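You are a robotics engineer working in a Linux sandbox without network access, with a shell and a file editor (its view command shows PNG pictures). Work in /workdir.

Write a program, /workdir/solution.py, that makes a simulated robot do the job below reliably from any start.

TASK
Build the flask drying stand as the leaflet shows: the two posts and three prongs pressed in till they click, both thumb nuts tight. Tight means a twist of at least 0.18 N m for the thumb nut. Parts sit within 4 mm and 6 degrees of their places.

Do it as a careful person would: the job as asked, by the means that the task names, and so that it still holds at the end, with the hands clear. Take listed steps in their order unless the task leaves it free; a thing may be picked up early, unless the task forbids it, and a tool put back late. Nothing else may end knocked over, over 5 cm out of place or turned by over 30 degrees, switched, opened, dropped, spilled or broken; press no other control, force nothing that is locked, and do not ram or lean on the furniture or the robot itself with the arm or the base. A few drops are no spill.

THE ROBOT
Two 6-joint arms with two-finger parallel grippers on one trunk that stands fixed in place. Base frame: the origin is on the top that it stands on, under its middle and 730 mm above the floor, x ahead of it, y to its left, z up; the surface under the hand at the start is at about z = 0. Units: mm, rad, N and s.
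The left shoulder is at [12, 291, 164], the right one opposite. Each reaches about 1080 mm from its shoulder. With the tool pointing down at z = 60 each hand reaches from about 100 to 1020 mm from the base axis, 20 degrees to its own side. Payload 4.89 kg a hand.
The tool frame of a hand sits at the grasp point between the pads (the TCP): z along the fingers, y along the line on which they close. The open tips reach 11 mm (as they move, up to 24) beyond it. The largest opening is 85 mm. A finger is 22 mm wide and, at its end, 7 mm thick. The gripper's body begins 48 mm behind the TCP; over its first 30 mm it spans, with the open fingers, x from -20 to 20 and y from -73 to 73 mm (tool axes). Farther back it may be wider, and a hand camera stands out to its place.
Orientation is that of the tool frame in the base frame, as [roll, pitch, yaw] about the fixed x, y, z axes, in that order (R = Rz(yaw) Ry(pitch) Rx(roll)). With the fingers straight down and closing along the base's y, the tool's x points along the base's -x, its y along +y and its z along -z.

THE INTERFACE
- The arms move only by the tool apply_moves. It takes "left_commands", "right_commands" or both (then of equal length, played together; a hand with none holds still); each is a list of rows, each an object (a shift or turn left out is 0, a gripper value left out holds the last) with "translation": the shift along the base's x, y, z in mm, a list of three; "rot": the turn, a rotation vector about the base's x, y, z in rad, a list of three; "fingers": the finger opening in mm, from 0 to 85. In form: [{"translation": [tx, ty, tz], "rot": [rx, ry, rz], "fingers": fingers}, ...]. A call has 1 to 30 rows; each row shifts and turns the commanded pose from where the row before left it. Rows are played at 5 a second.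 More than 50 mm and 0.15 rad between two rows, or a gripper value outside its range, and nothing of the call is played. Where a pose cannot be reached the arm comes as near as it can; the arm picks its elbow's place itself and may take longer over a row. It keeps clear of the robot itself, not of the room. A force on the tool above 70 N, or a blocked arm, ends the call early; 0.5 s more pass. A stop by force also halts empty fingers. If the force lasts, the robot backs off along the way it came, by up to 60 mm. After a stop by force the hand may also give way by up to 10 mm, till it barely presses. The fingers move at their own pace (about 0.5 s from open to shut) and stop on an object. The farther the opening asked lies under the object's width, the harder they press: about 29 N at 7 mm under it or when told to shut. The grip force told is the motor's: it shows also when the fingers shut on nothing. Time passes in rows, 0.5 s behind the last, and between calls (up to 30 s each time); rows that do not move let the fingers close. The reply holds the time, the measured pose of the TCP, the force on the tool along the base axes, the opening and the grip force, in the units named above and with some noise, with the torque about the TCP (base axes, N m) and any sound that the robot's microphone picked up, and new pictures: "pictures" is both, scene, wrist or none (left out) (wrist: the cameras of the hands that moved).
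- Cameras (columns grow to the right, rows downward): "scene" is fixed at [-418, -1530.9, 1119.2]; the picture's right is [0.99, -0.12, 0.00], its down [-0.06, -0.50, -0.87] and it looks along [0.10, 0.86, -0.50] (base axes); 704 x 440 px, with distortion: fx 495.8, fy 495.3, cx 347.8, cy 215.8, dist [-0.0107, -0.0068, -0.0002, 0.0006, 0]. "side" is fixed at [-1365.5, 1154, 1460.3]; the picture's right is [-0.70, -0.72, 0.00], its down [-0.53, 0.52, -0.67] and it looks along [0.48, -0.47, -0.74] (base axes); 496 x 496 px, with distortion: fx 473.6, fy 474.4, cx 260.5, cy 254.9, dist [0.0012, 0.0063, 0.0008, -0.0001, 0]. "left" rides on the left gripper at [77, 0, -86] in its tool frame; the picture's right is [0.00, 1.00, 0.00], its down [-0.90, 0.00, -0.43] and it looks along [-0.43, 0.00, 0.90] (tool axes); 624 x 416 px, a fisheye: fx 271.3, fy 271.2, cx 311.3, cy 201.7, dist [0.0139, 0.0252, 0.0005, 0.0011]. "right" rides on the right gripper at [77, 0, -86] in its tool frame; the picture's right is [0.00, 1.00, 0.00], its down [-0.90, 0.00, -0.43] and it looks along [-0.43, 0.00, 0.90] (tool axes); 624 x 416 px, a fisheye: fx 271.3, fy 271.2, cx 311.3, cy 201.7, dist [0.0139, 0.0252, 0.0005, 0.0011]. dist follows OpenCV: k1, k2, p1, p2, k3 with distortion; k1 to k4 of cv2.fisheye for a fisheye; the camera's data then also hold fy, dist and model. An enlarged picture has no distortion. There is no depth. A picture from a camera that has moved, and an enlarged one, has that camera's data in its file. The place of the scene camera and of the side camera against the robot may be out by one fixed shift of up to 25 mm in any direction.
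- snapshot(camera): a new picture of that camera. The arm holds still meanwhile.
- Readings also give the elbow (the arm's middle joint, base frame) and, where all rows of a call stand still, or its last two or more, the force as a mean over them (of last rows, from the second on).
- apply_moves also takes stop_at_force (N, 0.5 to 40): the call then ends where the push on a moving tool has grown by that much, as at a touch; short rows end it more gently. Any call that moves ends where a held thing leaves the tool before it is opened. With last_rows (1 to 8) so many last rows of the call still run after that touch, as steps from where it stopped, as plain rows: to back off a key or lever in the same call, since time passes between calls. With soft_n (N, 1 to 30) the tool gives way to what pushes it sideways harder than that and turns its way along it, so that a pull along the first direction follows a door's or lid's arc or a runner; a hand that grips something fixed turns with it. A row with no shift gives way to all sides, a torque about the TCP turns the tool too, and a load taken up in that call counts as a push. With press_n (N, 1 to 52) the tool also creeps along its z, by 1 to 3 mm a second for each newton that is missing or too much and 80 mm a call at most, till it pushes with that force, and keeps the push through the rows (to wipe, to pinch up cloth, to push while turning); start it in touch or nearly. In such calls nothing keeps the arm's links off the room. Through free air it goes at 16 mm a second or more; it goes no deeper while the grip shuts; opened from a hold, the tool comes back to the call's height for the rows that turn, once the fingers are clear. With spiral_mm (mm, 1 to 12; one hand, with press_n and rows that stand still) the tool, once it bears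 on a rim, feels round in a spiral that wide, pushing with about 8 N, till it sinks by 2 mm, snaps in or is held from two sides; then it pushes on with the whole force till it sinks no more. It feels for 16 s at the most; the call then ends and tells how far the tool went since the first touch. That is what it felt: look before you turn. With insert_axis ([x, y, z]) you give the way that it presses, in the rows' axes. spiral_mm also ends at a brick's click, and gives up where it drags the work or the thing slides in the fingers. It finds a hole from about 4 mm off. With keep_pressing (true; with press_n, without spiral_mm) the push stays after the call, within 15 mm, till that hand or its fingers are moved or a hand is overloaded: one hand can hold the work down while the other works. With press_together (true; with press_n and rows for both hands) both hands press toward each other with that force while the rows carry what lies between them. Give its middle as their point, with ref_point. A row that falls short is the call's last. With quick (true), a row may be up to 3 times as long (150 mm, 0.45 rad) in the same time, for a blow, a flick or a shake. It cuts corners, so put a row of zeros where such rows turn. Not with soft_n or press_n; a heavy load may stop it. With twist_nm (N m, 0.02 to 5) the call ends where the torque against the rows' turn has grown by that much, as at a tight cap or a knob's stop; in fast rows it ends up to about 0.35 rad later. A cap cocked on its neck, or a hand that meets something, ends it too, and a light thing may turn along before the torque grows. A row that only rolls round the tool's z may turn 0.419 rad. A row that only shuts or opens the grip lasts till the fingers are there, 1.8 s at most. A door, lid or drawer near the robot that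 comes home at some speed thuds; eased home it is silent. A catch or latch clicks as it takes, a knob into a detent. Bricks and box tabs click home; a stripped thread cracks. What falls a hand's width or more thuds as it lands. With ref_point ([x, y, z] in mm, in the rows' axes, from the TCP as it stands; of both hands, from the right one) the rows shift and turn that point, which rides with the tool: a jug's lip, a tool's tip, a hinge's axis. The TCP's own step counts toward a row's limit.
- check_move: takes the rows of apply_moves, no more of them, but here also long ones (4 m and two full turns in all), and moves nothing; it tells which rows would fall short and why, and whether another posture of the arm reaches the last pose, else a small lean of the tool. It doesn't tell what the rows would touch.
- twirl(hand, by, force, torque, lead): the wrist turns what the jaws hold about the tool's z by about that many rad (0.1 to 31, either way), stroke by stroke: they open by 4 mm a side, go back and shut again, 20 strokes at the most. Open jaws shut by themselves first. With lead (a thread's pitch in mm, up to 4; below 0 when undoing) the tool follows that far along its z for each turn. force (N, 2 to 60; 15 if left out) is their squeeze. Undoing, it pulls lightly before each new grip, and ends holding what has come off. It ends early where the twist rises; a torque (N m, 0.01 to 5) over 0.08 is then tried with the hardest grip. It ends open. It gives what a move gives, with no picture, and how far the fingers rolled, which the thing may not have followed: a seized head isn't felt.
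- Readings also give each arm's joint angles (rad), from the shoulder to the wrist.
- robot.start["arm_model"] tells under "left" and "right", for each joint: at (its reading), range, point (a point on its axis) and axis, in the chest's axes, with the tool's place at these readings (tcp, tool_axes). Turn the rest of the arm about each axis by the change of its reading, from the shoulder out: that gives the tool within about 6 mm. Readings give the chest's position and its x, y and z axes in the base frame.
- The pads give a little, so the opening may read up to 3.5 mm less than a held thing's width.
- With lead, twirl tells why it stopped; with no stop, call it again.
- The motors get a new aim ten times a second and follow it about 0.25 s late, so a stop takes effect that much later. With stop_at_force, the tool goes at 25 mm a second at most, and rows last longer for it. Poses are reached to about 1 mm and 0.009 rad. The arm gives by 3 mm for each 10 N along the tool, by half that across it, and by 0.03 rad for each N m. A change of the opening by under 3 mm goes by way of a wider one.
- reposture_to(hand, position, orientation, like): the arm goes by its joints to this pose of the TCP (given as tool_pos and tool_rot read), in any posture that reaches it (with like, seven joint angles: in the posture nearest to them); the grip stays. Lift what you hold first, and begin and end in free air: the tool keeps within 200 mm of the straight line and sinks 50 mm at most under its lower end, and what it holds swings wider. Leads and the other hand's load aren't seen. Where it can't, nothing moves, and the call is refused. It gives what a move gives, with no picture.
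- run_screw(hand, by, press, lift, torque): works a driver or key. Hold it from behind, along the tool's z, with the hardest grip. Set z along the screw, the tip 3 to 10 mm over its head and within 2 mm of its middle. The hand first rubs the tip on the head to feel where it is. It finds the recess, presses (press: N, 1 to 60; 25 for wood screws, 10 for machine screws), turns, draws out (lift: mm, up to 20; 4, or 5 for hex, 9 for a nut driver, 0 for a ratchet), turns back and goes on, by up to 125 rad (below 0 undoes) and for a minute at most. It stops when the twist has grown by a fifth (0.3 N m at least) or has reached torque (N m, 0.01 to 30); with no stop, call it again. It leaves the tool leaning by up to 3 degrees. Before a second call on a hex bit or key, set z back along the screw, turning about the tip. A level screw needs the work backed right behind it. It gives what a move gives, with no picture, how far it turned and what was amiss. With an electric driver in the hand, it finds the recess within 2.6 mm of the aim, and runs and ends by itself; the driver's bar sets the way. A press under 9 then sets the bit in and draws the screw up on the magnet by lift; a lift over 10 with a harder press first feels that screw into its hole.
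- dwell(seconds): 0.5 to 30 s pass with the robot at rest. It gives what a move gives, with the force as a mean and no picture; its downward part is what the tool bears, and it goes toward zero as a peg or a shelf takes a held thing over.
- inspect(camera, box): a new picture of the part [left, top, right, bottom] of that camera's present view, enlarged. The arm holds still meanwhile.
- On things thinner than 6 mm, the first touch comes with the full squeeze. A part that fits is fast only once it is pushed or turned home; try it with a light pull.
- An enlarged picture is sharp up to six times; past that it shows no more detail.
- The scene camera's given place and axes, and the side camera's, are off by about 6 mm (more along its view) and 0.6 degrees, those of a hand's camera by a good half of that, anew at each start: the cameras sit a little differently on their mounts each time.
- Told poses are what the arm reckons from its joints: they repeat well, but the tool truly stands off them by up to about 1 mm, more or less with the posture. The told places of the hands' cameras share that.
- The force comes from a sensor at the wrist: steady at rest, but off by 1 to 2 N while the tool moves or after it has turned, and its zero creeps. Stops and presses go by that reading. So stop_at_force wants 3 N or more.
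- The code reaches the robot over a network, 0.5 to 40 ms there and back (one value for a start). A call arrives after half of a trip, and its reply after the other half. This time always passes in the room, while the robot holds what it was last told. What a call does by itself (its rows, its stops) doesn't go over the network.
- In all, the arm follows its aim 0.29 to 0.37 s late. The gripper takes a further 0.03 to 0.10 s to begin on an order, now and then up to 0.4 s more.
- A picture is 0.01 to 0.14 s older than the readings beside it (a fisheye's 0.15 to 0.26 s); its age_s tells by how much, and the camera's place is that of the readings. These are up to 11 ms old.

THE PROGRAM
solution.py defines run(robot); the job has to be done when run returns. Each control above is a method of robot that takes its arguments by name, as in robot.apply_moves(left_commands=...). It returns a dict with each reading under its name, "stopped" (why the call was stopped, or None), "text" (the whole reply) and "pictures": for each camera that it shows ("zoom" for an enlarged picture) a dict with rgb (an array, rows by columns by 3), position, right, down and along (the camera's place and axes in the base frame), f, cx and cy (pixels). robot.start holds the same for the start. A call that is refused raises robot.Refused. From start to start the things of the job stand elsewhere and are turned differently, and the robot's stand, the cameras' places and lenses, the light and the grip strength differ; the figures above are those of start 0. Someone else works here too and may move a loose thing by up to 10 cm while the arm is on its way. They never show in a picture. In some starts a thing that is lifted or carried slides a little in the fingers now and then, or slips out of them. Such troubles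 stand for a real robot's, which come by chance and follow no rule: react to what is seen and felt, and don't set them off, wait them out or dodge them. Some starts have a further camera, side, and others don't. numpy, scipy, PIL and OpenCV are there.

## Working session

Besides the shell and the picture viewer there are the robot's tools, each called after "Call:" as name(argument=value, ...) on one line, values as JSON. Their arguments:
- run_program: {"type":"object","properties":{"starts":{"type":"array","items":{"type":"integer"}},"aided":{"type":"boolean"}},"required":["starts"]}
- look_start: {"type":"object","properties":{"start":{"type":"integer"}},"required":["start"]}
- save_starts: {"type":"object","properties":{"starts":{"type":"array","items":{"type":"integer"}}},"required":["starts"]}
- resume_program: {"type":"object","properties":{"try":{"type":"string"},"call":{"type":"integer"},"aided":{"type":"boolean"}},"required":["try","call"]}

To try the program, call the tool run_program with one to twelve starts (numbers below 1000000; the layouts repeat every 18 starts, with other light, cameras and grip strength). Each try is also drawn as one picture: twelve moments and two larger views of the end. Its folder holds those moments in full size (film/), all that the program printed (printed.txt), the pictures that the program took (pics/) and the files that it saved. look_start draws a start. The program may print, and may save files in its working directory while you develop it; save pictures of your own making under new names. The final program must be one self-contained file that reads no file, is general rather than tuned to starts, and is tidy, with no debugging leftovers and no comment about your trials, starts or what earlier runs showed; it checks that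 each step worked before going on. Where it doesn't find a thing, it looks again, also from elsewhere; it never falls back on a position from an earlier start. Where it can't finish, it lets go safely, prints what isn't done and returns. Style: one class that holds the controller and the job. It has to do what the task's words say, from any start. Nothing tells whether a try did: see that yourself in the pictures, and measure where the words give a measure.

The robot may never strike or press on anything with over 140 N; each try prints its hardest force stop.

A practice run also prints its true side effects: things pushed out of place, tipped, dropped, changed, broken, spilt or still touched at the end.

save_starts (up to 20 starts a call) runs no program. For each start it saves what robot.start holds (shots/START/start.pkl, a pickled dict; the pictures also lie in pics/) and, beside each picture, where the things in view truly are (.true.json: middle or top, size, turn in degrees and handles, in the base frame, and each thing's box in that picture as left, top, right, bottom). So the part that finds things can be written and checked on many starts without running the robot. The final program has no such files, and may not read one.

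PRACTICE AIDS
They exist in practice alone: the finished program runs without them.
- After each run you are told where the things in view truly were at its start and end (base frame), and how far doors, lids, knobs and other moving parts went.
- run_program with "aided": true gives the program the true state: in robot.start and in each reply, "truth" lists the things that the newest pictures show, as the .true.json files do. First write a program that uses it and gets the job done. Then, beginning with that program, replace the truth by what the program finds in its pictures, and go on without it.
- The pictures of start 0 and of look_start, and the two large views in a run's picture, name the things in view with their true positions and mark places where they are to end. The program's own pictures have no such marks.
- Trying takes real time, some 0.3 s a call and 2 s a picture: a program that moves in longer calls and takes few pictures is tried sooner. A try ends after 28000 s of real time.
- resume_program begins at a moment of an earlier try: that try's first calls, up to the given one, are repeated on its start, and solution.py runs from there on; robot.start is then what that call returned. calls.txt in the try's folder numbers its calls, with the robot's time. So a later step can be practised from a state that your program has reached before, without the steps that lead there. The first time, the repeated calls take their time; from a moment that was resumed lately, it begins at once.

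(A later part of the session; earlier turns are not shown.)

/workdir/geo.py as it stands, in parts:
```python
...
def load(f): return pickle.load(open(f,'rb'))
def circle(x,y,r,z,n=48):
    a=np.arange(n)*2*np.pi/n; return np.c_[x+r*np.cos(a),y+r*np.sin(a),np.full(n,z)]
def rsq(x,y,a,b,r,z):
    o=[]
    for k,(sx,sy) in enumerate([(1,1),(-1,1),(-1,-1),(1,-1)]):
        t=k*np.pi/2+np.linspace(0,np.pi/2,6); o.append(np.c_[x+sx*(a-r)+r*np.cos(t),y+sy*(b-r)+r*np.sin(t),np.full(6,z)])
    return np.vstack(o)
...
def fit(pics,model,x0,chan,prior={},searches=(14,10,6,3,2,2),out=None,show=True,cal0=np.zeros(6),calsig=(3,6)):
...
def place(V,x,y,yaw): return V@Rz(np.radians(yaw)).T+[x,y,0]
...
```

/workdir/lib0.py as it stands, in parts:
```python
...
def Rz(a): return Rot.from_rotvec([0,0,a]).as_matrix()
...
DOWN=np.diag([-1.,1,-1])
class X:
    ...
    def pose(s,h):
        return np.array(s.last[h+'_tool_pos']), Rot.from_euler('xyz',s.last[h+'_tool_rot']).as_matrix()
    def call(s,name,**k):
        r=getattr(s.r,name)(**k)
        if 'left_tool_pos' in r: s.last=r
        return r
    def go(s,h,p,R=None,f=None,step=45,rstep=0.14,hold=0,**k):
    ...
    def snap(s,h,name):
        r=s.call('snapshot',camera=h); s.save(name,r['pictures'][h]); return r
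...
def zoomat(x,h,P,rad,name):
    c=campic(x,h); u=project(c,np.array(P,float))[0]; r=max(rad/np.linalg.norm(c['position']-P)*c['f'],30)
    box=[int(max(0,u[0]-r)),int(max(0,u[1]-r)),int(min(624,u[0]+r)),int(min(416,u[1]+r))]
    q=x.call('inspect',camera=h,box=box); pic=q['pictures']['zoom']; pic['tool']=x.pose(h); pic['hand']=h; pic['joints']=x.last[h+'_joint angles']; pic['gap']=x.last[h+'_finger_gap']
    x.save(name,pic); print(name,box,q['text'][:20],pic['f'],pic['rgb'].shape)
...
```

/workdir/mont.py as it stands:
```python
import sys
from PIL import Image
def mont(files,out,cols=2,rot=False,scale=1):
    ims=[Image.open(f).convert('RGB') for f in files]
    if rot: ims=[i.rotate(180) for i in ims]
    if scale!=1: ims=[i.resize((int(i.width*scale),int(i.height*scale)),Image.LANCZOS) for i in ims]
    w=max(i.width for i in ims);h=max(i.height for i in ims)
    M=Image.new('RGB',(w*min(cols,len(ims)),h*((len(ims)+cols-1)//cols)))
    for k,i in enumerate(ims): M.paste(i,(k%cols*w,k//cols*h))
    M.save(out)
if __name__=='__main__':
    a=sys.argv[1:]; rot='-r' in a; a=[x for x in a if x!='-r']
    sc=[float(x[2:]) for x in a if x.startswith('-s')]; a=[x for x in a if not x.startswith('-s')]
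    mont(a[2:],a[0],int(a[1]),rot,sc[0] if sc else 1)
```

View /workdir/v/a.png

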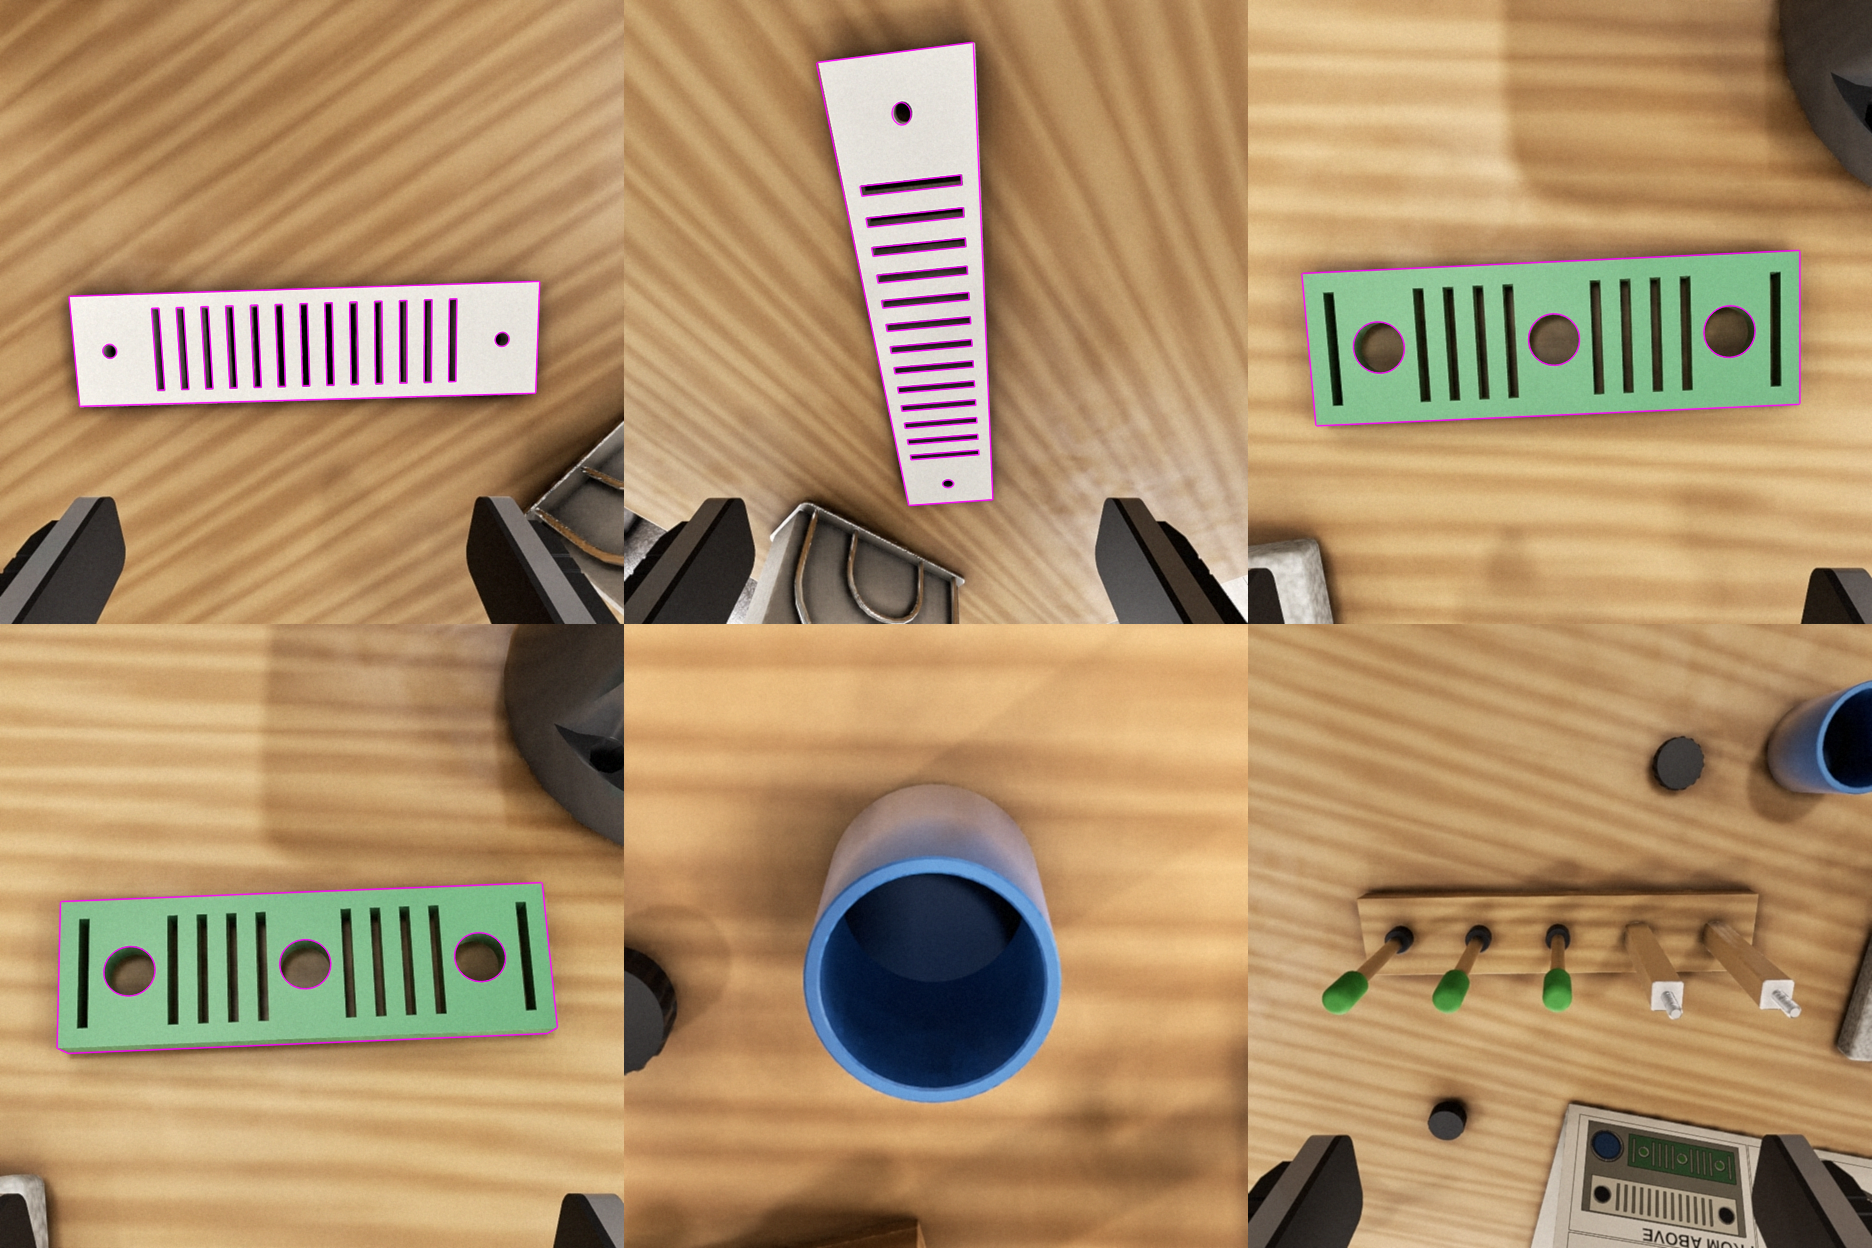

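```bash
cd /workdir; cat > g3.py <<'E'
from geo import *
D='runs/003_start0/'
pics=[load(D+f'pegs{k}.pkl') for k in range(6)]+[load(D+f'{n}.pkl') for n in('prongtop','prongfoot','posttop','nut0','nut1','nut2','cup0','cup1','cup2')]
green=lambda a:(a[...,1]-a[...,0])/(a.mean(2)+30)*100
bl=lambda a:(a[...,2]-a[...,0])/(a.mean(2)+30)*100
def model(g,posts=False):
    F=[]
    for x in(0,50,100):
        F.append((np.vstack([circle(x,0,g['cr'],g['c0'])]+[circle(x,0,g['cr']-g['rr']*(1-np.cos(a)),g['c1']-g['rr']*(1-np.sin(a))) for a in np.linspace(0,1.57,5)]),-1,1))
        F.append((np.r_[circle(x,0,g['kr'],g['k0']),circle(x,0,g['kr'],g['k1']-1),circle(x,0,g['kr']-1,g['k1'])],1,0))
    if posts:
      for x in(-50,-100):
        F.append((rsq(x,0,g['pa'],g['pa'],1,g['pz']),-1,3))
        F.append((np.r_[circle(x,0,3,g['pz']+5),circle(x,0,3,g['sz']-1.5),circle(x,0,2,g['sz'])],-1,3))
    F=[(place(V,g['x'],g['y'],g['yaw']),p,c) for V,p,c in F]
    F.append((np.r_[circle(g['nx'],g['ny'],g['nr'],0),circle(g['nx'],g['ny'],g['nr'],g['nh'])],1,0))
    F.append((circle(g['ux'],g['uy'],g['ur'],70),-1,2))
    F.append((circle(g['ux'],g['uy'],g['ui'],70),1,3))
    return F
x0=dict(x=400,y=-283,yaw=-77,cr=6.5,c0=107,c1=134,rr=4,kr=8,k0=18,k1=30,nx=289,ny=-237,nr=14,nh=18,ux=263,uy=-163,ur=24,ui=21,pa=7,pz=130,sz=151)
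g,cal=fit(pics,model,x0,[gray,green,bl,blue],out='p',searches=(14,12,10,6,3,2))
g,cal=fit(pics,lambda g:model(g,True),g,[gray,green,bl,blue],out='p',cal0=cal,searches=(5,4,3,2))
E
python3 g3.py; python3 mont.py v/a.png 3 v/p{1,2,6,7,8,13}.png
```

```text
{'x': 400.41, 'y': -283.75, 'yaw': -76.8, 'cr': 6.48, 'c0': 107.93, 'c1': 134.61, 'rr': 4.0, 'kr': 7.68, 'k0': 18.86, 'k1': 31.14, 'nx': 288.63, 'ny': -237.1, 'nr': 13.73, 'nh': 16.47, 'ux': 262.88, 'uy': -163.11, 'ur': 24.05, 'ui': 20.97, 'pa': 7.0, 'pz': 130.0, 'sz': 151.0}
cal [-1.02  0.66  3.76 -2.46  2.02  0.22]
med resid [0.31, 0.52, 0.46, 0.3, 0.42, 0.21, 0.62, 0.11, 0.0, 0.35, 0.46, 0.35, 0.14, 0.08, 0.06]
{'x': 400.38, 'y': -283.71, 'yaw': -76.78, 'cr': 6.52, 'c0': 107.99, 'c1': 134.71, 'rr': 4.23, 'kr': 7.68, 'k0': 18.93, 'k1': 31.2, 'nx': 288.63, 'ny': -237.08, 'nr': 13.72, 'nh': 16.5, 'ux': 262.89, 'uy': -163.1, 'ur': 24.05, 'ui': 20.97, 'pa': 7.03, 'pz': 130.22, 'sz': 151.6}
cal [-1.02  0.62  3.79 -2.68  1.95  0.35]
med resid [0.32, 0.53, 0.46, 0.33, 0.4, 0.23, 0.54, 0.11, 0.09, 0.36, 0.45, 0.33, 0.14, 0.08, 0.08]
```

View /workdir/v/a.png

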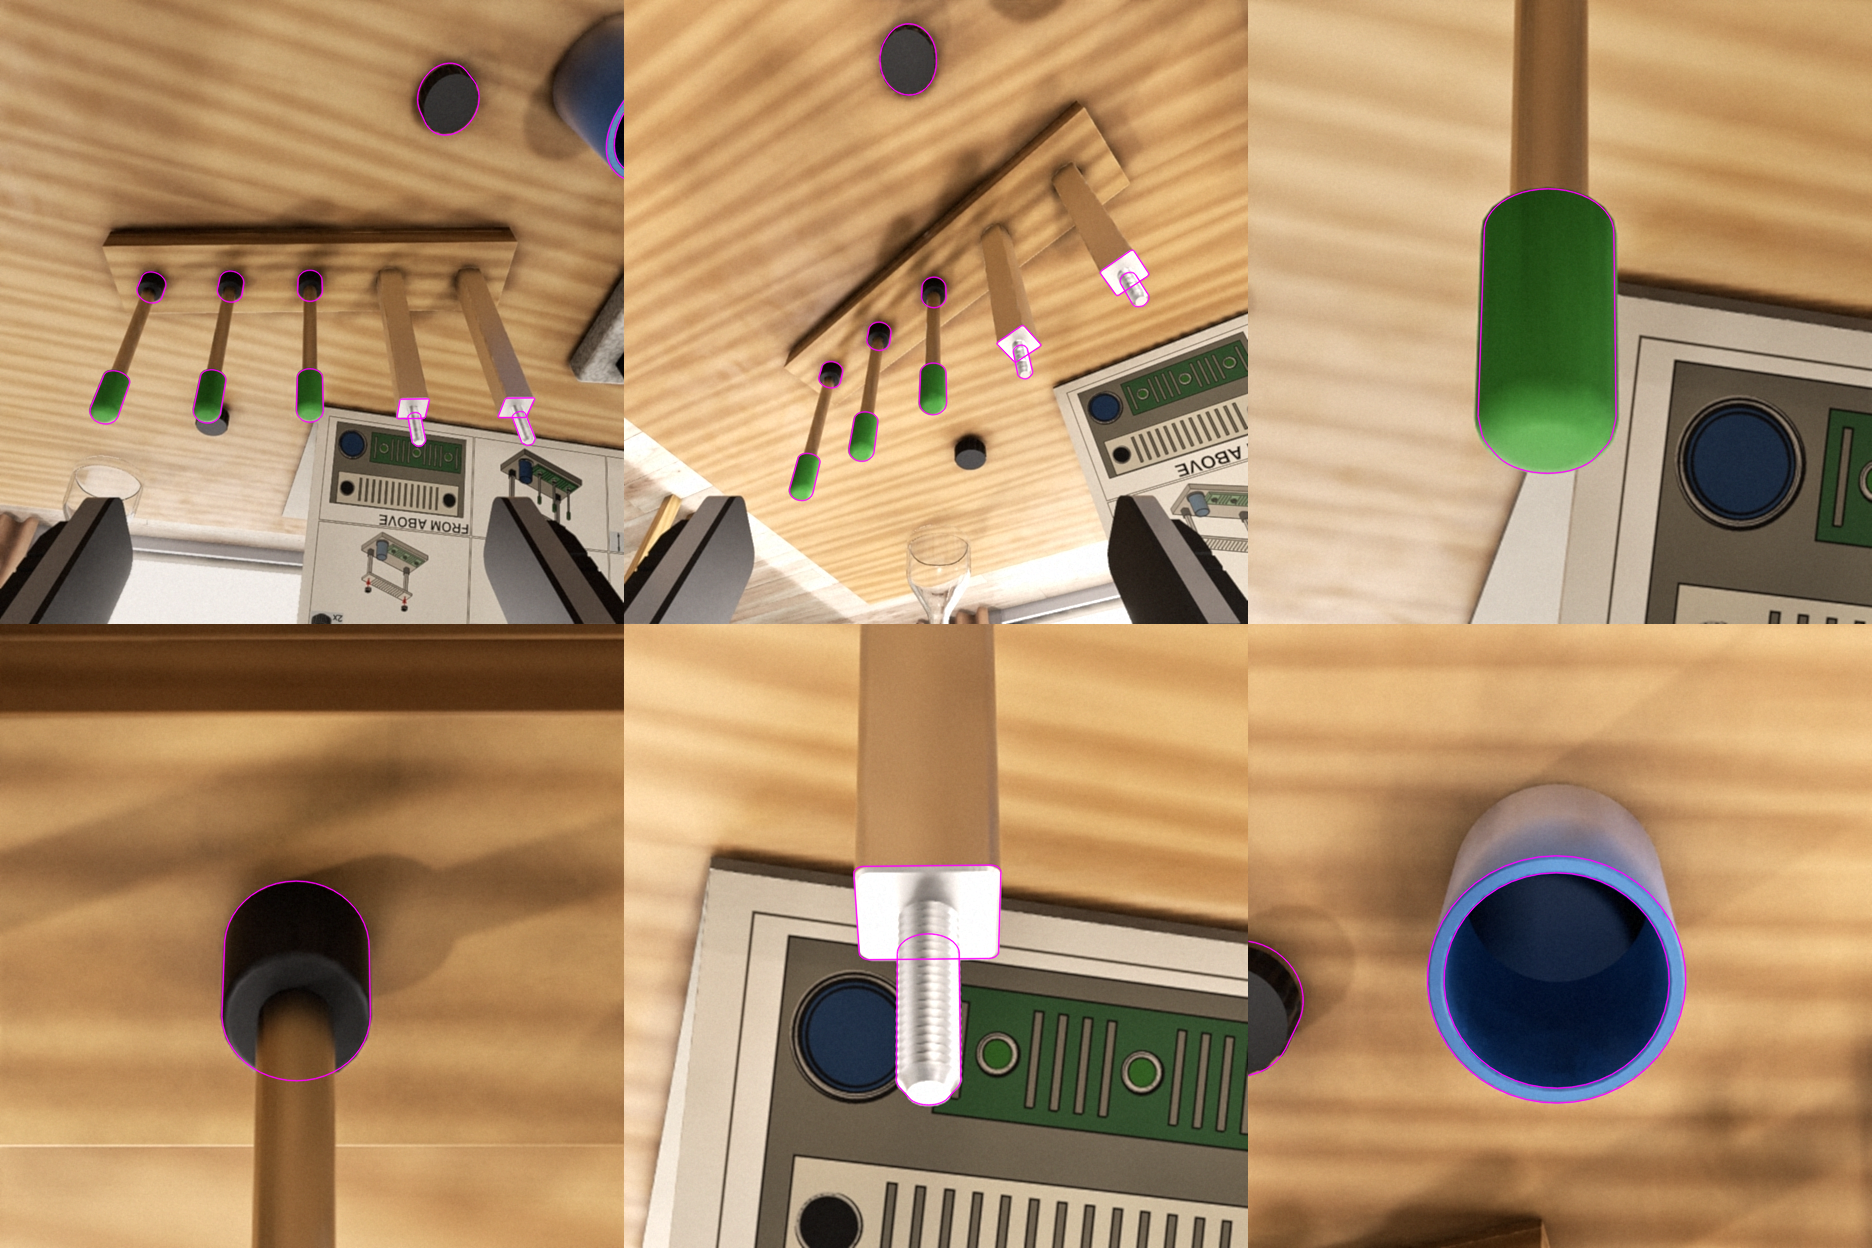

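```bash
cd /workdir; cat >> lib0.py <<'E'
def brief(r,h,tag=''):
    extra=[l for l in r['text'].split('\n') if not l.startswith(('left_','right_','chest','t:')) and 'joints allow' not in l]
    print(f"{tag:10s} t={r['t']} p={r[h+'_tool_pos']} F={r[h+'_ft_force']} T={r[h+'_wrist_torque']} gap={r[h+'_finger_gap']} g={r[h+'_finger_force']} stop={r['stopped']}",extra)
def exact(x,h,p,R,n=3,verbose=False):
    for i in range(n):
        r=x.go(h,p,R,hold=1); q,Q=x.pose(h)
        e=q-p; a=Rot.from_matrix(Q@R.T).as_rotvec()
        if verbose: print('   err',e.round(2),(a*1000).round(1))
        if abs(e).max()<0.25 and abs(a).max()<0.002: break
    return r
def reach(w): return 11+np.sqrt(57.1**2-(w/2-4.9)**2)-43
def T(yaw): return Rz(np.radians(yaw))@DOWN
def fingers(x,h,f): return x.call('apply_moves',**{h+'_commands':[dict(fingers=f),dict(fingers=f)]})
def up(x,h,z):
    p,R=x.pose(h); return x.go(h,[p[0],p[1],z],R)
def press(x,h,n,rows=5,**k): return x.call('apply_moves',**{h+'_commands':[dict(translation=[0,0,0])]*rows},press_n=n,**k)
def touch(x,h,d,f=5,step=2):
    n=int(np.ceil(d/step)); return x.call('apply_moves',**{h+'_commands':[dict(translation=[0,0,-d/n])]*n},stop_at_force=f)
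def B(x,y,z=0): return np.array([349.6,51.84,0])+Rz(np.radians(-81.91))@[x,y,z]
def H(x,z=0): return np.array([400.4,-283.7,0])+Rz(np.radians(-76.8))@[x,0,z]
E
(cat lib0.py; cat <<'E'
def run(robot):
    x=X(robot); h='right'
    x.go('left',[450,200,350]); x.go('left',[420,620,350],T(30)); x.go('left',[100,850,350],T(80))
    x.go(h,[400,-300,330]); 
    G=np.array([180.7,263.2,0]); zt=reach(56)+2.5
    x.go(h,G+[0,0,300],T(92.54)); exact(x,h,G+[0,0,80],T(92.54),verbose=True); x.snap(h,'g0')
    brief(exact(x,h,G+[0,0,zt],T(92.54),verbose=True),h,'down')
    brief(fingers(x,h,0),h,'shut'); brief(up(x,h,100),h,'up'); x.snap(h,'g1')
    exact(x,h,B(-30,-36,100),T(98.09)); exact(x,h,B(-30,-36,zt+46),T(98.09),verbose=True); x.snap(h,'g2')
    brief(touch(x,h,26),h,'touch'); brief(x.call('dwell',seconds=0.6),h,'dwell'); brief(press(x,h,6),h,'press')
    brief(fingers(x,h,75),h,'open'); up(x,h,150); x.snap(h,'g3')
    C=np.array([262.9,-163.1,0])
    x.go(h,C+[0,0,200],T(0),f=85); exact(x,h,C+[0,0,65],T(0)); brief(fingers(x,h,0),h,'shut'); brief(up(x,h,180),h,'up'); x.snap(h,'c1')
    exact(x,h,B(97,-36,180),T(98)); exact(x,h,B(97,-36,65+38),T(98),verbose=True); x.snap(h,'c2')
    brief(touch(x,h,18),h,'touch'); brief(press(x,h,6),h,'press'); brief(fingers(x,h,75),h,'open'); up(x,h,260); x.snap(h,'c3')
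    for k,(hx,bx) in enumerate([(-100,-100),(-50,100)]):
        x.go(h,H(hx,300),T(13.2),f=40); exact(x,h,H(hx,125),T(13.2),verbose=True); brief(fingers(x,h,0),h,'shut'); brief(up(x,h,300),h,'up'); x.snap(h,f'p1{k}')
        exact(x,h,B(bx,45,300),T(8.09)); exact(x,h,B(bx,45,120+58),T(8.09),verbose=True); x.snap(h,f'p2{k}')
        zoomat(x,h,B(bx,45,55),30,f'p3{k}')
        brief(touch(x,h,38,6),h,'touch')
        for n in (10,20,30,40):
            brief(press(x,h,n,10),h,f'press{n}')
        brief(press(x,h,2,10),h,f'press2')
        brief(x.call('apply_moves',right_commands=[dict(translation=[0,0,0.7])]*4+[dict()]*3),h,'pull')
        brief(press(x,h,2,10),h,f'press2')
        brief(fingers(x,h,40),h,'open'); up(x,h,300); x.snap(h,f'p4{k}')
    x.go(h,[400,-300,330],T(0))
E
) > solution.py
```

```text
(no output)
```

Call:
run_program(starts=[0])

```text
start 0: the program ran to its end; ended at 148 s after 100 calls; force stops 0; side effects: none; picture: runs/004_start0/film.png
truly, at the start (base frame, mm): drying stand base middle [350.0, 52.0, 26.0], turned -82.0 degrees; draining grid middle [181.0, 263.0, 5.0], turned -87.0 degrees; slotted shelf middle [514.0, 389.0, 5.0], turned -123.0 degrees; brush cup middle [263.0, -163.0, 35.0], turned -110.0 degrees; flask prong middle [400.0, -283.0, 70.0], turned -77.0 degrees; flask prong middle [412.0, -332.0, 70.0], turned -77.0 degrees; flask prong middle [423.0, -381.0, 70.0], turned -77.0 degrees; square post middle [378.0, -186.0, 78.0], turned -77.0 degrees; thumb nut middle [289.0, -237.0, 9.0], turned -122.0 degrees; square post middle [389.0, -235.0, 78.0], turned -77.0 degrees; thumb nut middle [561.0, -334.0, 9.0], turned 146.0 degrees; drying stand leaflet middle [625.0, -36.0, 133.0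], turned -90.0 degrees; bud vase middle [680.0, -430.0, 75.0], turned -90.0 degrees; peg holder middle [400.0, -283.0, 9.0], turned -77.0 degrees
truly, at the end (base frame, mm): drying stand base middle [349.0, 51.0, 26.0], turned -82.0 degrees; draining grid middle [309.0, 77.0, 29.0], turned -82.0 degrees; slotted shelf middle [514.0, 389.0, 5.0], turned -123.0 degrees; brush cup middle [326.0, -50.0, 59.0], turned -5.0 degrees; flask prong middle [399.0, -283.0, 70.0], turned -76.0 degrees; flask prong middle [411.0, -331.0, 70.0], turned -76.0 degrees; flask prong middle [423.0, -380.0, 70.0], turned -76.0 degrees; square post middle [379.0, 157.0, 97.0], turned -82.0 degrees; thumb nut middle [289.0, -237.0, 9.0], turned -122.0 degrees; square post middle [407.0, -41.0, 97.0], turned -82.0 degrees; thumb nut middle [561.0, -334.0, 9.0], turned 146.0 degrees; peg holder middle [399.0, -283.0, 9.0], turned -76.0 degrees; drying stand leaflet middle [625.0, -36.0, 133.0], turned -90.0 degrees; bud vase middle [680.0, -430.0, 75.0], turned -90.0 degrees
=14.1 g=28.6 stop=None []
press40    t=94.4 p=[381.3, 157.5, 121.8] F=[-2.8, -9.3, 39.5] T=[-0.3, 0.15, 0.1] gap=14.1 g=28.4 stop=None []
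press2     t=97.0 p=[381.2, 157.4, 121.8] F=[2.8, -0.7, 2.3] T=[-0.06, -0.2, 0.09] gap=14.1 g=28.3 stop=None []
pull       t=99.0 p=[380.8, 157.4, 121.8] F=[3.5, 0.3, -4.2] T=[0.03, -0.32, 0.06] gap=14.1 g=29.3 stop=None []
press2     t=101.6 p=[380.8, 157.5, 121.8] F=[3.2, -1.0, 2.4] T=[-0.06, -0.2, 0.03] gap=14.1 g=28.9 stop=None []
open       t=103.2 p=[380.8, 157.5, 122.0] F=[0.3, -0.1, 0.8] T=[-0.01, 0.02, 0.01] gap=39.9 g=0.0 stop=None []
   err [-0.18 -0.18  0.7 ] [-0.6 -0.1 -1.8]
   err [ 0.92  0.92 -0.4 ] [-0.6 -0.1 -1.8]
   err [-0.18 -0.18  0.7 ] [-0.6 -0.1  7.2]
shut       t=112.0 p=[388.8, -235.2, 125.7] F=[-0.7, -0.1, 0.5] T=[0.01, -0.01, -0.01] gap=14.1 g=28.7 stop=None []
up         t=113.4 p=[388.4, -235.4, 299.5] F=[-0.5, 0.2, -0.4] T=[-0.05, -0.06, -0.01] gap=14.1 g=28.9 stop=None []
   err [-1.13  0.63  0.3 ] [ 2.4 -5.7 -3.6]
   err [ 0.77 -1.17 -0.1 ] [3.8 5.6 5.4]
   err [-0.33  0.43 -0.2 ] [-6.3 -2.9 -3.6]
p31 [275, 140, 348, 213] 8.35 times; it has a 2266.4 (624, 624, 3)
touch      t=125.0 p=[408.4, -40.4, 145.3] F=[2.7, -0.1, -1.8] T=[0.07, -0.18, 0.03] gap=14.1 g=28.5 stop=stopped in row 19 (right hand): the force on the tool changed by as much as was asked; the commanded pose now lies on the row's line, as far along as the tool got ["stopped in row 19 (right hand): the force on the tool changed by as much as was asked; the commanded pose now lies on the row's line, as far along as the tool got"]
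press10    t=127.7 p=[408.5, -40.7, 144.9] F=[2.6, -3.2, 9.9] T=[0.01, 0.01, -0.02] gap=14.1 g=28.4 stop=None ['heard: snap']
press20    t=130.2 p=[408.6, -40.7, 144.9] F=[0.3, -3.7, 19.7] T=[-0.05, 0.12, 0.0] gap=14.1 g=28.5 stop=None []
press30    t=132.9 p=[409.2, -40.7, 130.5] F=[2.3, -5.8, 19.5] T=[0.1, 0.0, -0.02] gap=14.1 g=28.5 stop=None []
press40    t=135.5 p=[409.6, -40.6, 121.8] F=[-1.3, -7.1, 38.9] T=[-0.15, 0.22, 0.0] gap=14.1 g=28.9 stop=None []
press2     t=138.1 p=[409.3, -40.7, 121.8] F=[2.8, -3.9, 2.6] T=[0.16, -0.12, -0.03] gap=14.1 g=29.0 stop=None []
pull       t=140.1 p=[409.2, -40.8, 121.8] F=[3.9, -3.7, -4.6] T=[0.08, -0.32, 0.03] gap=14.1 g=29.1 stop=None []
press2     t=142.7 p=[409.2, -40.8, 121.8] F=[2.5, -4.6, 2.9] T=[0.02, -0.24, 0.07] gap=14.1 g=29.0 stop=None []
open       t=144.3 p=[409.2, -40.8, 122.0] F=[-0.1, 0.3, 0.7] T=[-0.04, 0.0, 0.0] gap=39.9 g=0.0 stop=None []
```

```bash
cd /workdir; D=runs/004_start0; head -60 $D/printed.txt | cut -c1-200;  python3 mont.py v/a.png 3 $D/{g0,g1,g2,c1,c2,p10,p20,p41,p30}.png
```

```text
   err [-0.4  0.1  0.5] [1.8 4.7 0.5]
   err [0.4 0.  0.3] [ 2.2 -3.5  1.5]
   err [ 0.3 -0.1 -1. ] [ 2.2 -3.5  1.5]
   err [-0.7   0.5   0.28] [-7.3  6.3 -7.6]
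   err [ 0.1  -0.3   0.08] [ 2.2 -3.5  1.5]
   err [ 0.1  -0.3  -0.02] [1.7 5.7 1.5]
down       t=19.2 p=[180.8, 262.9, 22.7] F=[-5.0, -2.9, 2.2] T=[0.38, -0.75, -0.01] gap=85.3 g=0.0 stop=None []
shut       t=20.6 p=[180.8, 262.9, 23.3] F=[-4.3, -2.7, 1.7] T=[0.41, -0.65, -0.01] gap=56.1 g=29.0 stop=None []
up         t=21.6 p=[180.6, 263.0, 99.7] F=[-4.5, -3.3, 1.3] T=[0.47, -0.68, -0.01] gap=56.1 g=28.9 stop=None []
   err [ 0.06 -0.98 -1.02] [ 1.2 -8.5  0.6]
   err [-0.44  0.42  0.48] [ 3.1 -0.2  0.6]
   err [-0.24 -0.48 -0.12] [-5.5  2.9  0.6]
touch      t=31.8 p=[309.4, 76.7, 47.1] F=[-0.5, -0.7, 0.6] T=[0.07, 0.02, 0.02] gap=56.1 g=28.5 stop=stopped in row 13 (right hand): the force on the tool changed by as much as was asked; the command
dwell      t=32.9 p=[309.5, 76.7, 47.1] F=[-0.4, -0.1, -0.2] T=[0.08, -0.04, -0.01] gap=56.1 g=28.5 stop=None []
press      t=34.5 p=[309.7, 76.7, 47.1] F=[-0.1, 0.0, 4.1] T=[-0.29, -0.02, 0.04] gap=56.1 g=28.5 stop=None []
open       t=36.2 p=[309.7, 76.7, 47.0] F=[0.0, 0.1, 0.3] T=[-0.02, 0.03, 0.0] gap=75.6 g=0.1 stop=None []
shut       t=46.1 p=[262.4, -162.2, 64.8] F=[5.4, 3.3, -1.5] T=[-0.46, 0.78, 0.02] gap=48.1 g=28.5 stop=None []
up         t=47.3 p=[262.2, -162.3, 180.1] F=[4.9, 2.9, -2.8] T=[-0.41, 0.74, -0.01] gap=47.7 g=27.6 stop=None []
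   err [-1.31 -0.34  0.4 ] [-1.1 -6.8 -3.8]
   err [0.89 0.46 0.3 ] [1.8 1.9 5.2]
   err [-0.11 -0.44  0.1 ] [ 1.8  1.9 -4.8]
touch      t=58.3 p=[327.3, -49.7, 89.0] F=[0.3, 0.2, 0.8] T=[-0.01, 0.01, 0.02] gap=47.2 g=27.1 stop=stopped in row 9 (right hand): the force on the tool changed by as much as was asked; the commande
press      t=59.9 p=[327.4, -49.7, 88.9] F=[-0.4, -0.7, 5.9] T=[0.0, 0.04, 0.03] gap=47.2 g=26.6 stop=None []
open       t=61.5 p=[327.4, -49.6, 89.0] F=[0.5, 0.5, -0.1] T=[-0.07, 0.07, 0.01] gap=75.2 g=0.1 stop=None []
   err [ 0.64 -0.76  3.  ] [-12.6  -6.   -3.8]
   err [ 0.34 -0.16  2.8 ] [-14.5  -6.5   3.2]
   err [ 0.84 -0.26  2.8 ] [-8.7 -9.2  1.2]
shut       t=70.6 p=[379.1, -185.2, 129.5] F=[4.0, 4.8, 24.4] T=[-1.3, 0.48, 0.01] gap=14.1 g=28.9 stop=None []
up         t=72.0 p=[376.1, -186.4, 288.6] F=[4.2, 2.7, -2.7] T=[-0.36, 0.62, 0.02] gap=14.1 g=28.8 stop=None []
   err [ 0.22  0.32 -0.1 ] [ 5.5  0.8 -3.6]
   err [ 0.22 -0.38 -0.1 ] [-4.   2.5  5.4]
   err [-0.68  0.32  0.5 ] [ 2.7 -7.7 -2.6]
p30 [274, 139, 347, 212] 8.35 times; it has a 2266.4 (624, 624, 3)
touch      t=83.9 p=[380.5, 157.2, 149.8] F=[2.0, 0.2, 0.7] T=[-0.11, -0.16, 0.01] gap=14.1 g=29.0 stop=stopped in row 18 (right hand): the force on the tool changed by as much as was asked; the comma
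press10    t=86.5 p=[381.1, 157.4, 148.6] F=[2.7, -2.2, 8.6] T=[-0.09, -0.04, 0.06] gap=14.1 g=29.0 stop=None ['heard: snap']
press20    t=89.2 p=[381.1, 157.4, 148.6] F=[0.9, -4.4, 19.4] T=[-0.17, 0.02, 0.03] gap=14.1 g=29.0 stop=None []
press30    t=91.8 p=[381.4, 157.4, 138.8] F=[-0.7, -6.1, 26.5] T=[-0.22, 0.02, 0.03] gap=14.1 g=28.6 stop=None []
press40    t=94.4 p=[381.3, 157.5, 121.8] F=[-2.8, -9.3, 39.5] T=[-0.3, 0.15, 0.1] gap=14.1 g=28.4 stop=None []
press2     t=97.0 p=[381.2, 157.4, 121.8] F=[2.8, -0.7, 2.3] T=[-0.06, -0.2, 0.09] gap=14.1 g=28.3 stop=None []
pull       t=99.0 p=[380.8, 157.4, 121.8] F=[3.5, 0.3, -4.2] T=[0.03, -0.32, 0.06] gap=14.1 g=29.3 stop=None []
press2     t=101.6 p=[380.8, 157.5, 121.8] F=[3.2, -1.0, 2.4] T=[-0.06, -0.2, 0.03] gap=14.1 g=28.9 stop=None []
open       t=103.2 p=[380.8, 157.5, 122.0] F=[0.3, -0.1, 0.8] T=[-0.01, 0.02, 0.01] gap=39.9 g=0.0 stop=None []
   err [-0.18 -0.18  0.7 ] [-0.6 -0.1 -1.8]
   err [ 0.92  0.92 -0.4 ] [-0.6 -0.1 -1.8]
   err [-0.18 -0.18  0.7 ] [-0.6 -0.1  7.2]
shut       t=112.0 p=[388.8, -235.2, 125.7] F=[-0.7, -0.1, 0.5] T=[0.01, -0.01, -0.01] gap=14.1 g=28.7 stop=None []
up         t=113.4 p=[388.4, -235.4, 299.5] F=[-0.5, 0.2, -0.4] T=[-0.05, -0.06, -0.01] gap=14.1 g=28.9 stop=None []
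   err [-1.13  0.63  0.3 ] [ 2.4 -5.7 -3.6]
   err [ 0.77 -1.17 -0.1 ] [3.8 5.6 5.4]
   err [-0.33  0.43 -0.2 ] [-6.3 -2.9 -3.6]
p31 [275, 140, 348, 213] 8.35 times; it has a 2266.4 (624, 624, 3)
touch      t=125.0 p=[408.4, -40.4, 145.3] F=[2.7, -0.1, -1.8] T=[0.07, -0.18, 0.03] gap=14.1 g=28.5 stop=stopped in row 19 (right hand): the force on the tool changed by as much as was asked; the com
press10    t=127.7 p=[408.5, -40.7, 144.9] F=[2.6, -3.2, 9.9] T=[0.01, 0.01, -0.02] gap=14.1 g=28.4 stop=None ['heard: snap']
press20    t=130.2 p=[408.6, -40.7, 144.9] F=[0.3, -3.7, 19.7] T=[-0.05, 0.12, 0.0] gap=14.1 g=28.5 stop=None []
press30    t=132.9 p=[409.2, -40.7, 130.5] F=[2.3, -5.8, 19.5] T=[0.1, 0.0, -0.02] gap=14.1 g=28.5 stop=None []
press40    t=135.5 p=[409.6, -40.6, 121.8] F=[-1.3, -7.1, 38.9] T=[-0.15, 0.22, 0.0] gap=14.1 g=28.9 stop=None []
press2     t=138.1 p=[409.3, -40.7, 121.8] F=[2.8, -3.9, 2.6] T=[0.16, -0.12, -0.03] gap=14.1 g=29.0 stop=None []
pull       t=140.1 p=[409.2, -40.8, 121.8] F=[3.9, -3.7, -4.6] T=[0.08, -0.32, 0.03] gap=14.1 g=29.1 stop=None []
press2     t=142.7 p=[409.2, -40.8, 121.8] F=[2.5, -4.6, 2.9] T=[0.02, -0.24, 0.07] gap=14.1 g=29.0 stop=None []
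open       t=144.3 p=[409.2, -40.8, 122.0] F=[-0.1, 0.3, 0.7] T=[-0.04, 0.0, 0.0] gap=39.9 g=0.0 stop=None []
```

View /workdir/v/a.png

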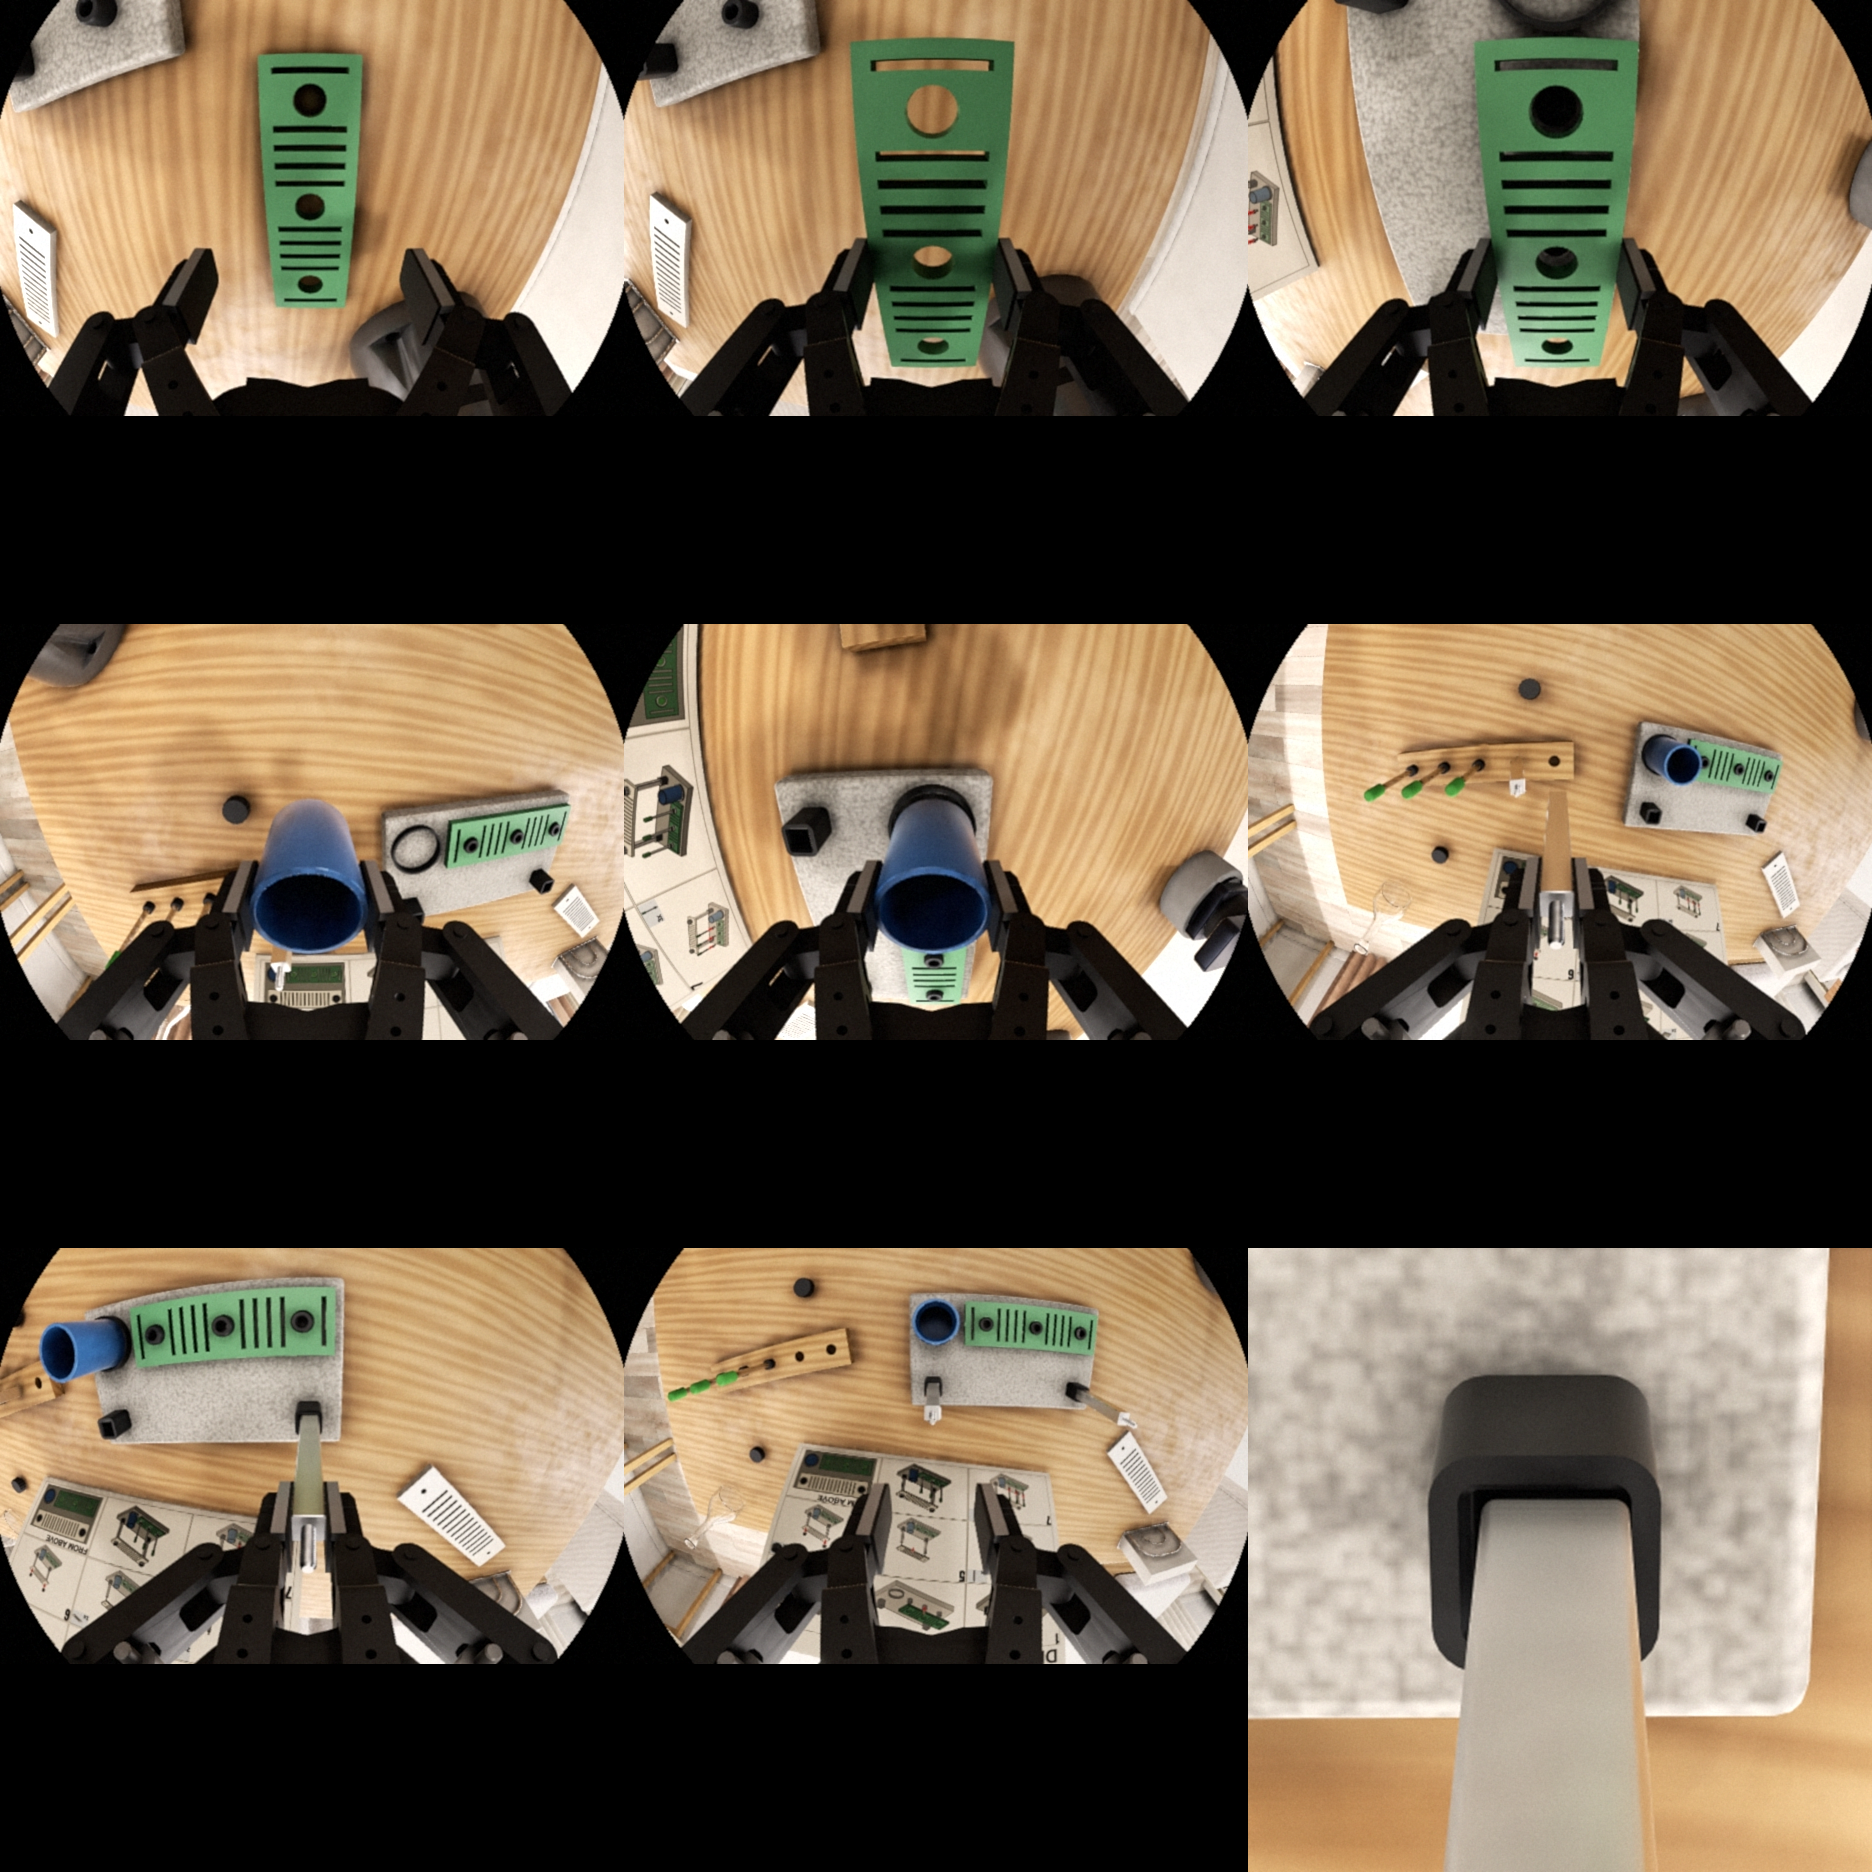

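```bash
cd /workdir; tail -2 runs/004_start0/calls.txt; (cat lib0.py; cat <<'E'
def B(x,y,z=0): return np.array([349.0,51.2,0])+Rz(np.radians(-81.91))@[x,y,z]
def run(robot):
    x=X(robot); h='right'
    p0,R0=x.pose(h)
    for k in range(12):
        x.call('apply_moves',right_commands=[dict(translation=[0.25,0.1,-0.3],rot=[0.002,0,0.003])])
        p,R=x.pose(h); print((p-p0).round(1),(Rot.from_matrix(R@R0.T).as_rotvec()*1000).round(0),end=' | ')
    print()
    x.go(h,[350,-500,330],T(0))
    h='left'
    x.go(h,[420,620,350],T(30)); S=np.array([513.93,389.05,0]); zt=reach(56)+2.5
    x.go(h,S+[0,0,250],T(57.35)); exact(x,h,S+[0,0,80],T(57.35),1); exact(x,h,S+[0,0,zt],T(57.35),1)
    brief(fingers(x,h,0),h,'shut'); brief(up(x,h,260),h,'up'); x.snap(h,'s1')
    exact(x,h,B(0,45,260),T(98.09),1); x.snap(h,'s2'); exact(x,h,B(0,45,zt+175),T(98.09),1,verbose=True); x.snap(h,'s3')
    zoomat(x,h,B(100,45,180),25,'s4'); zoomat(x,h,B(-100,45,180),25,'s5')
    brief(touch(x,h,30,4),h,'touch'); brief(press(x,h,6),h,'press'); x.snap(h,'s6')
E
) > solution.py
```

```text
99 145.7 s snapshot
100 147.5 s apply_moves
```

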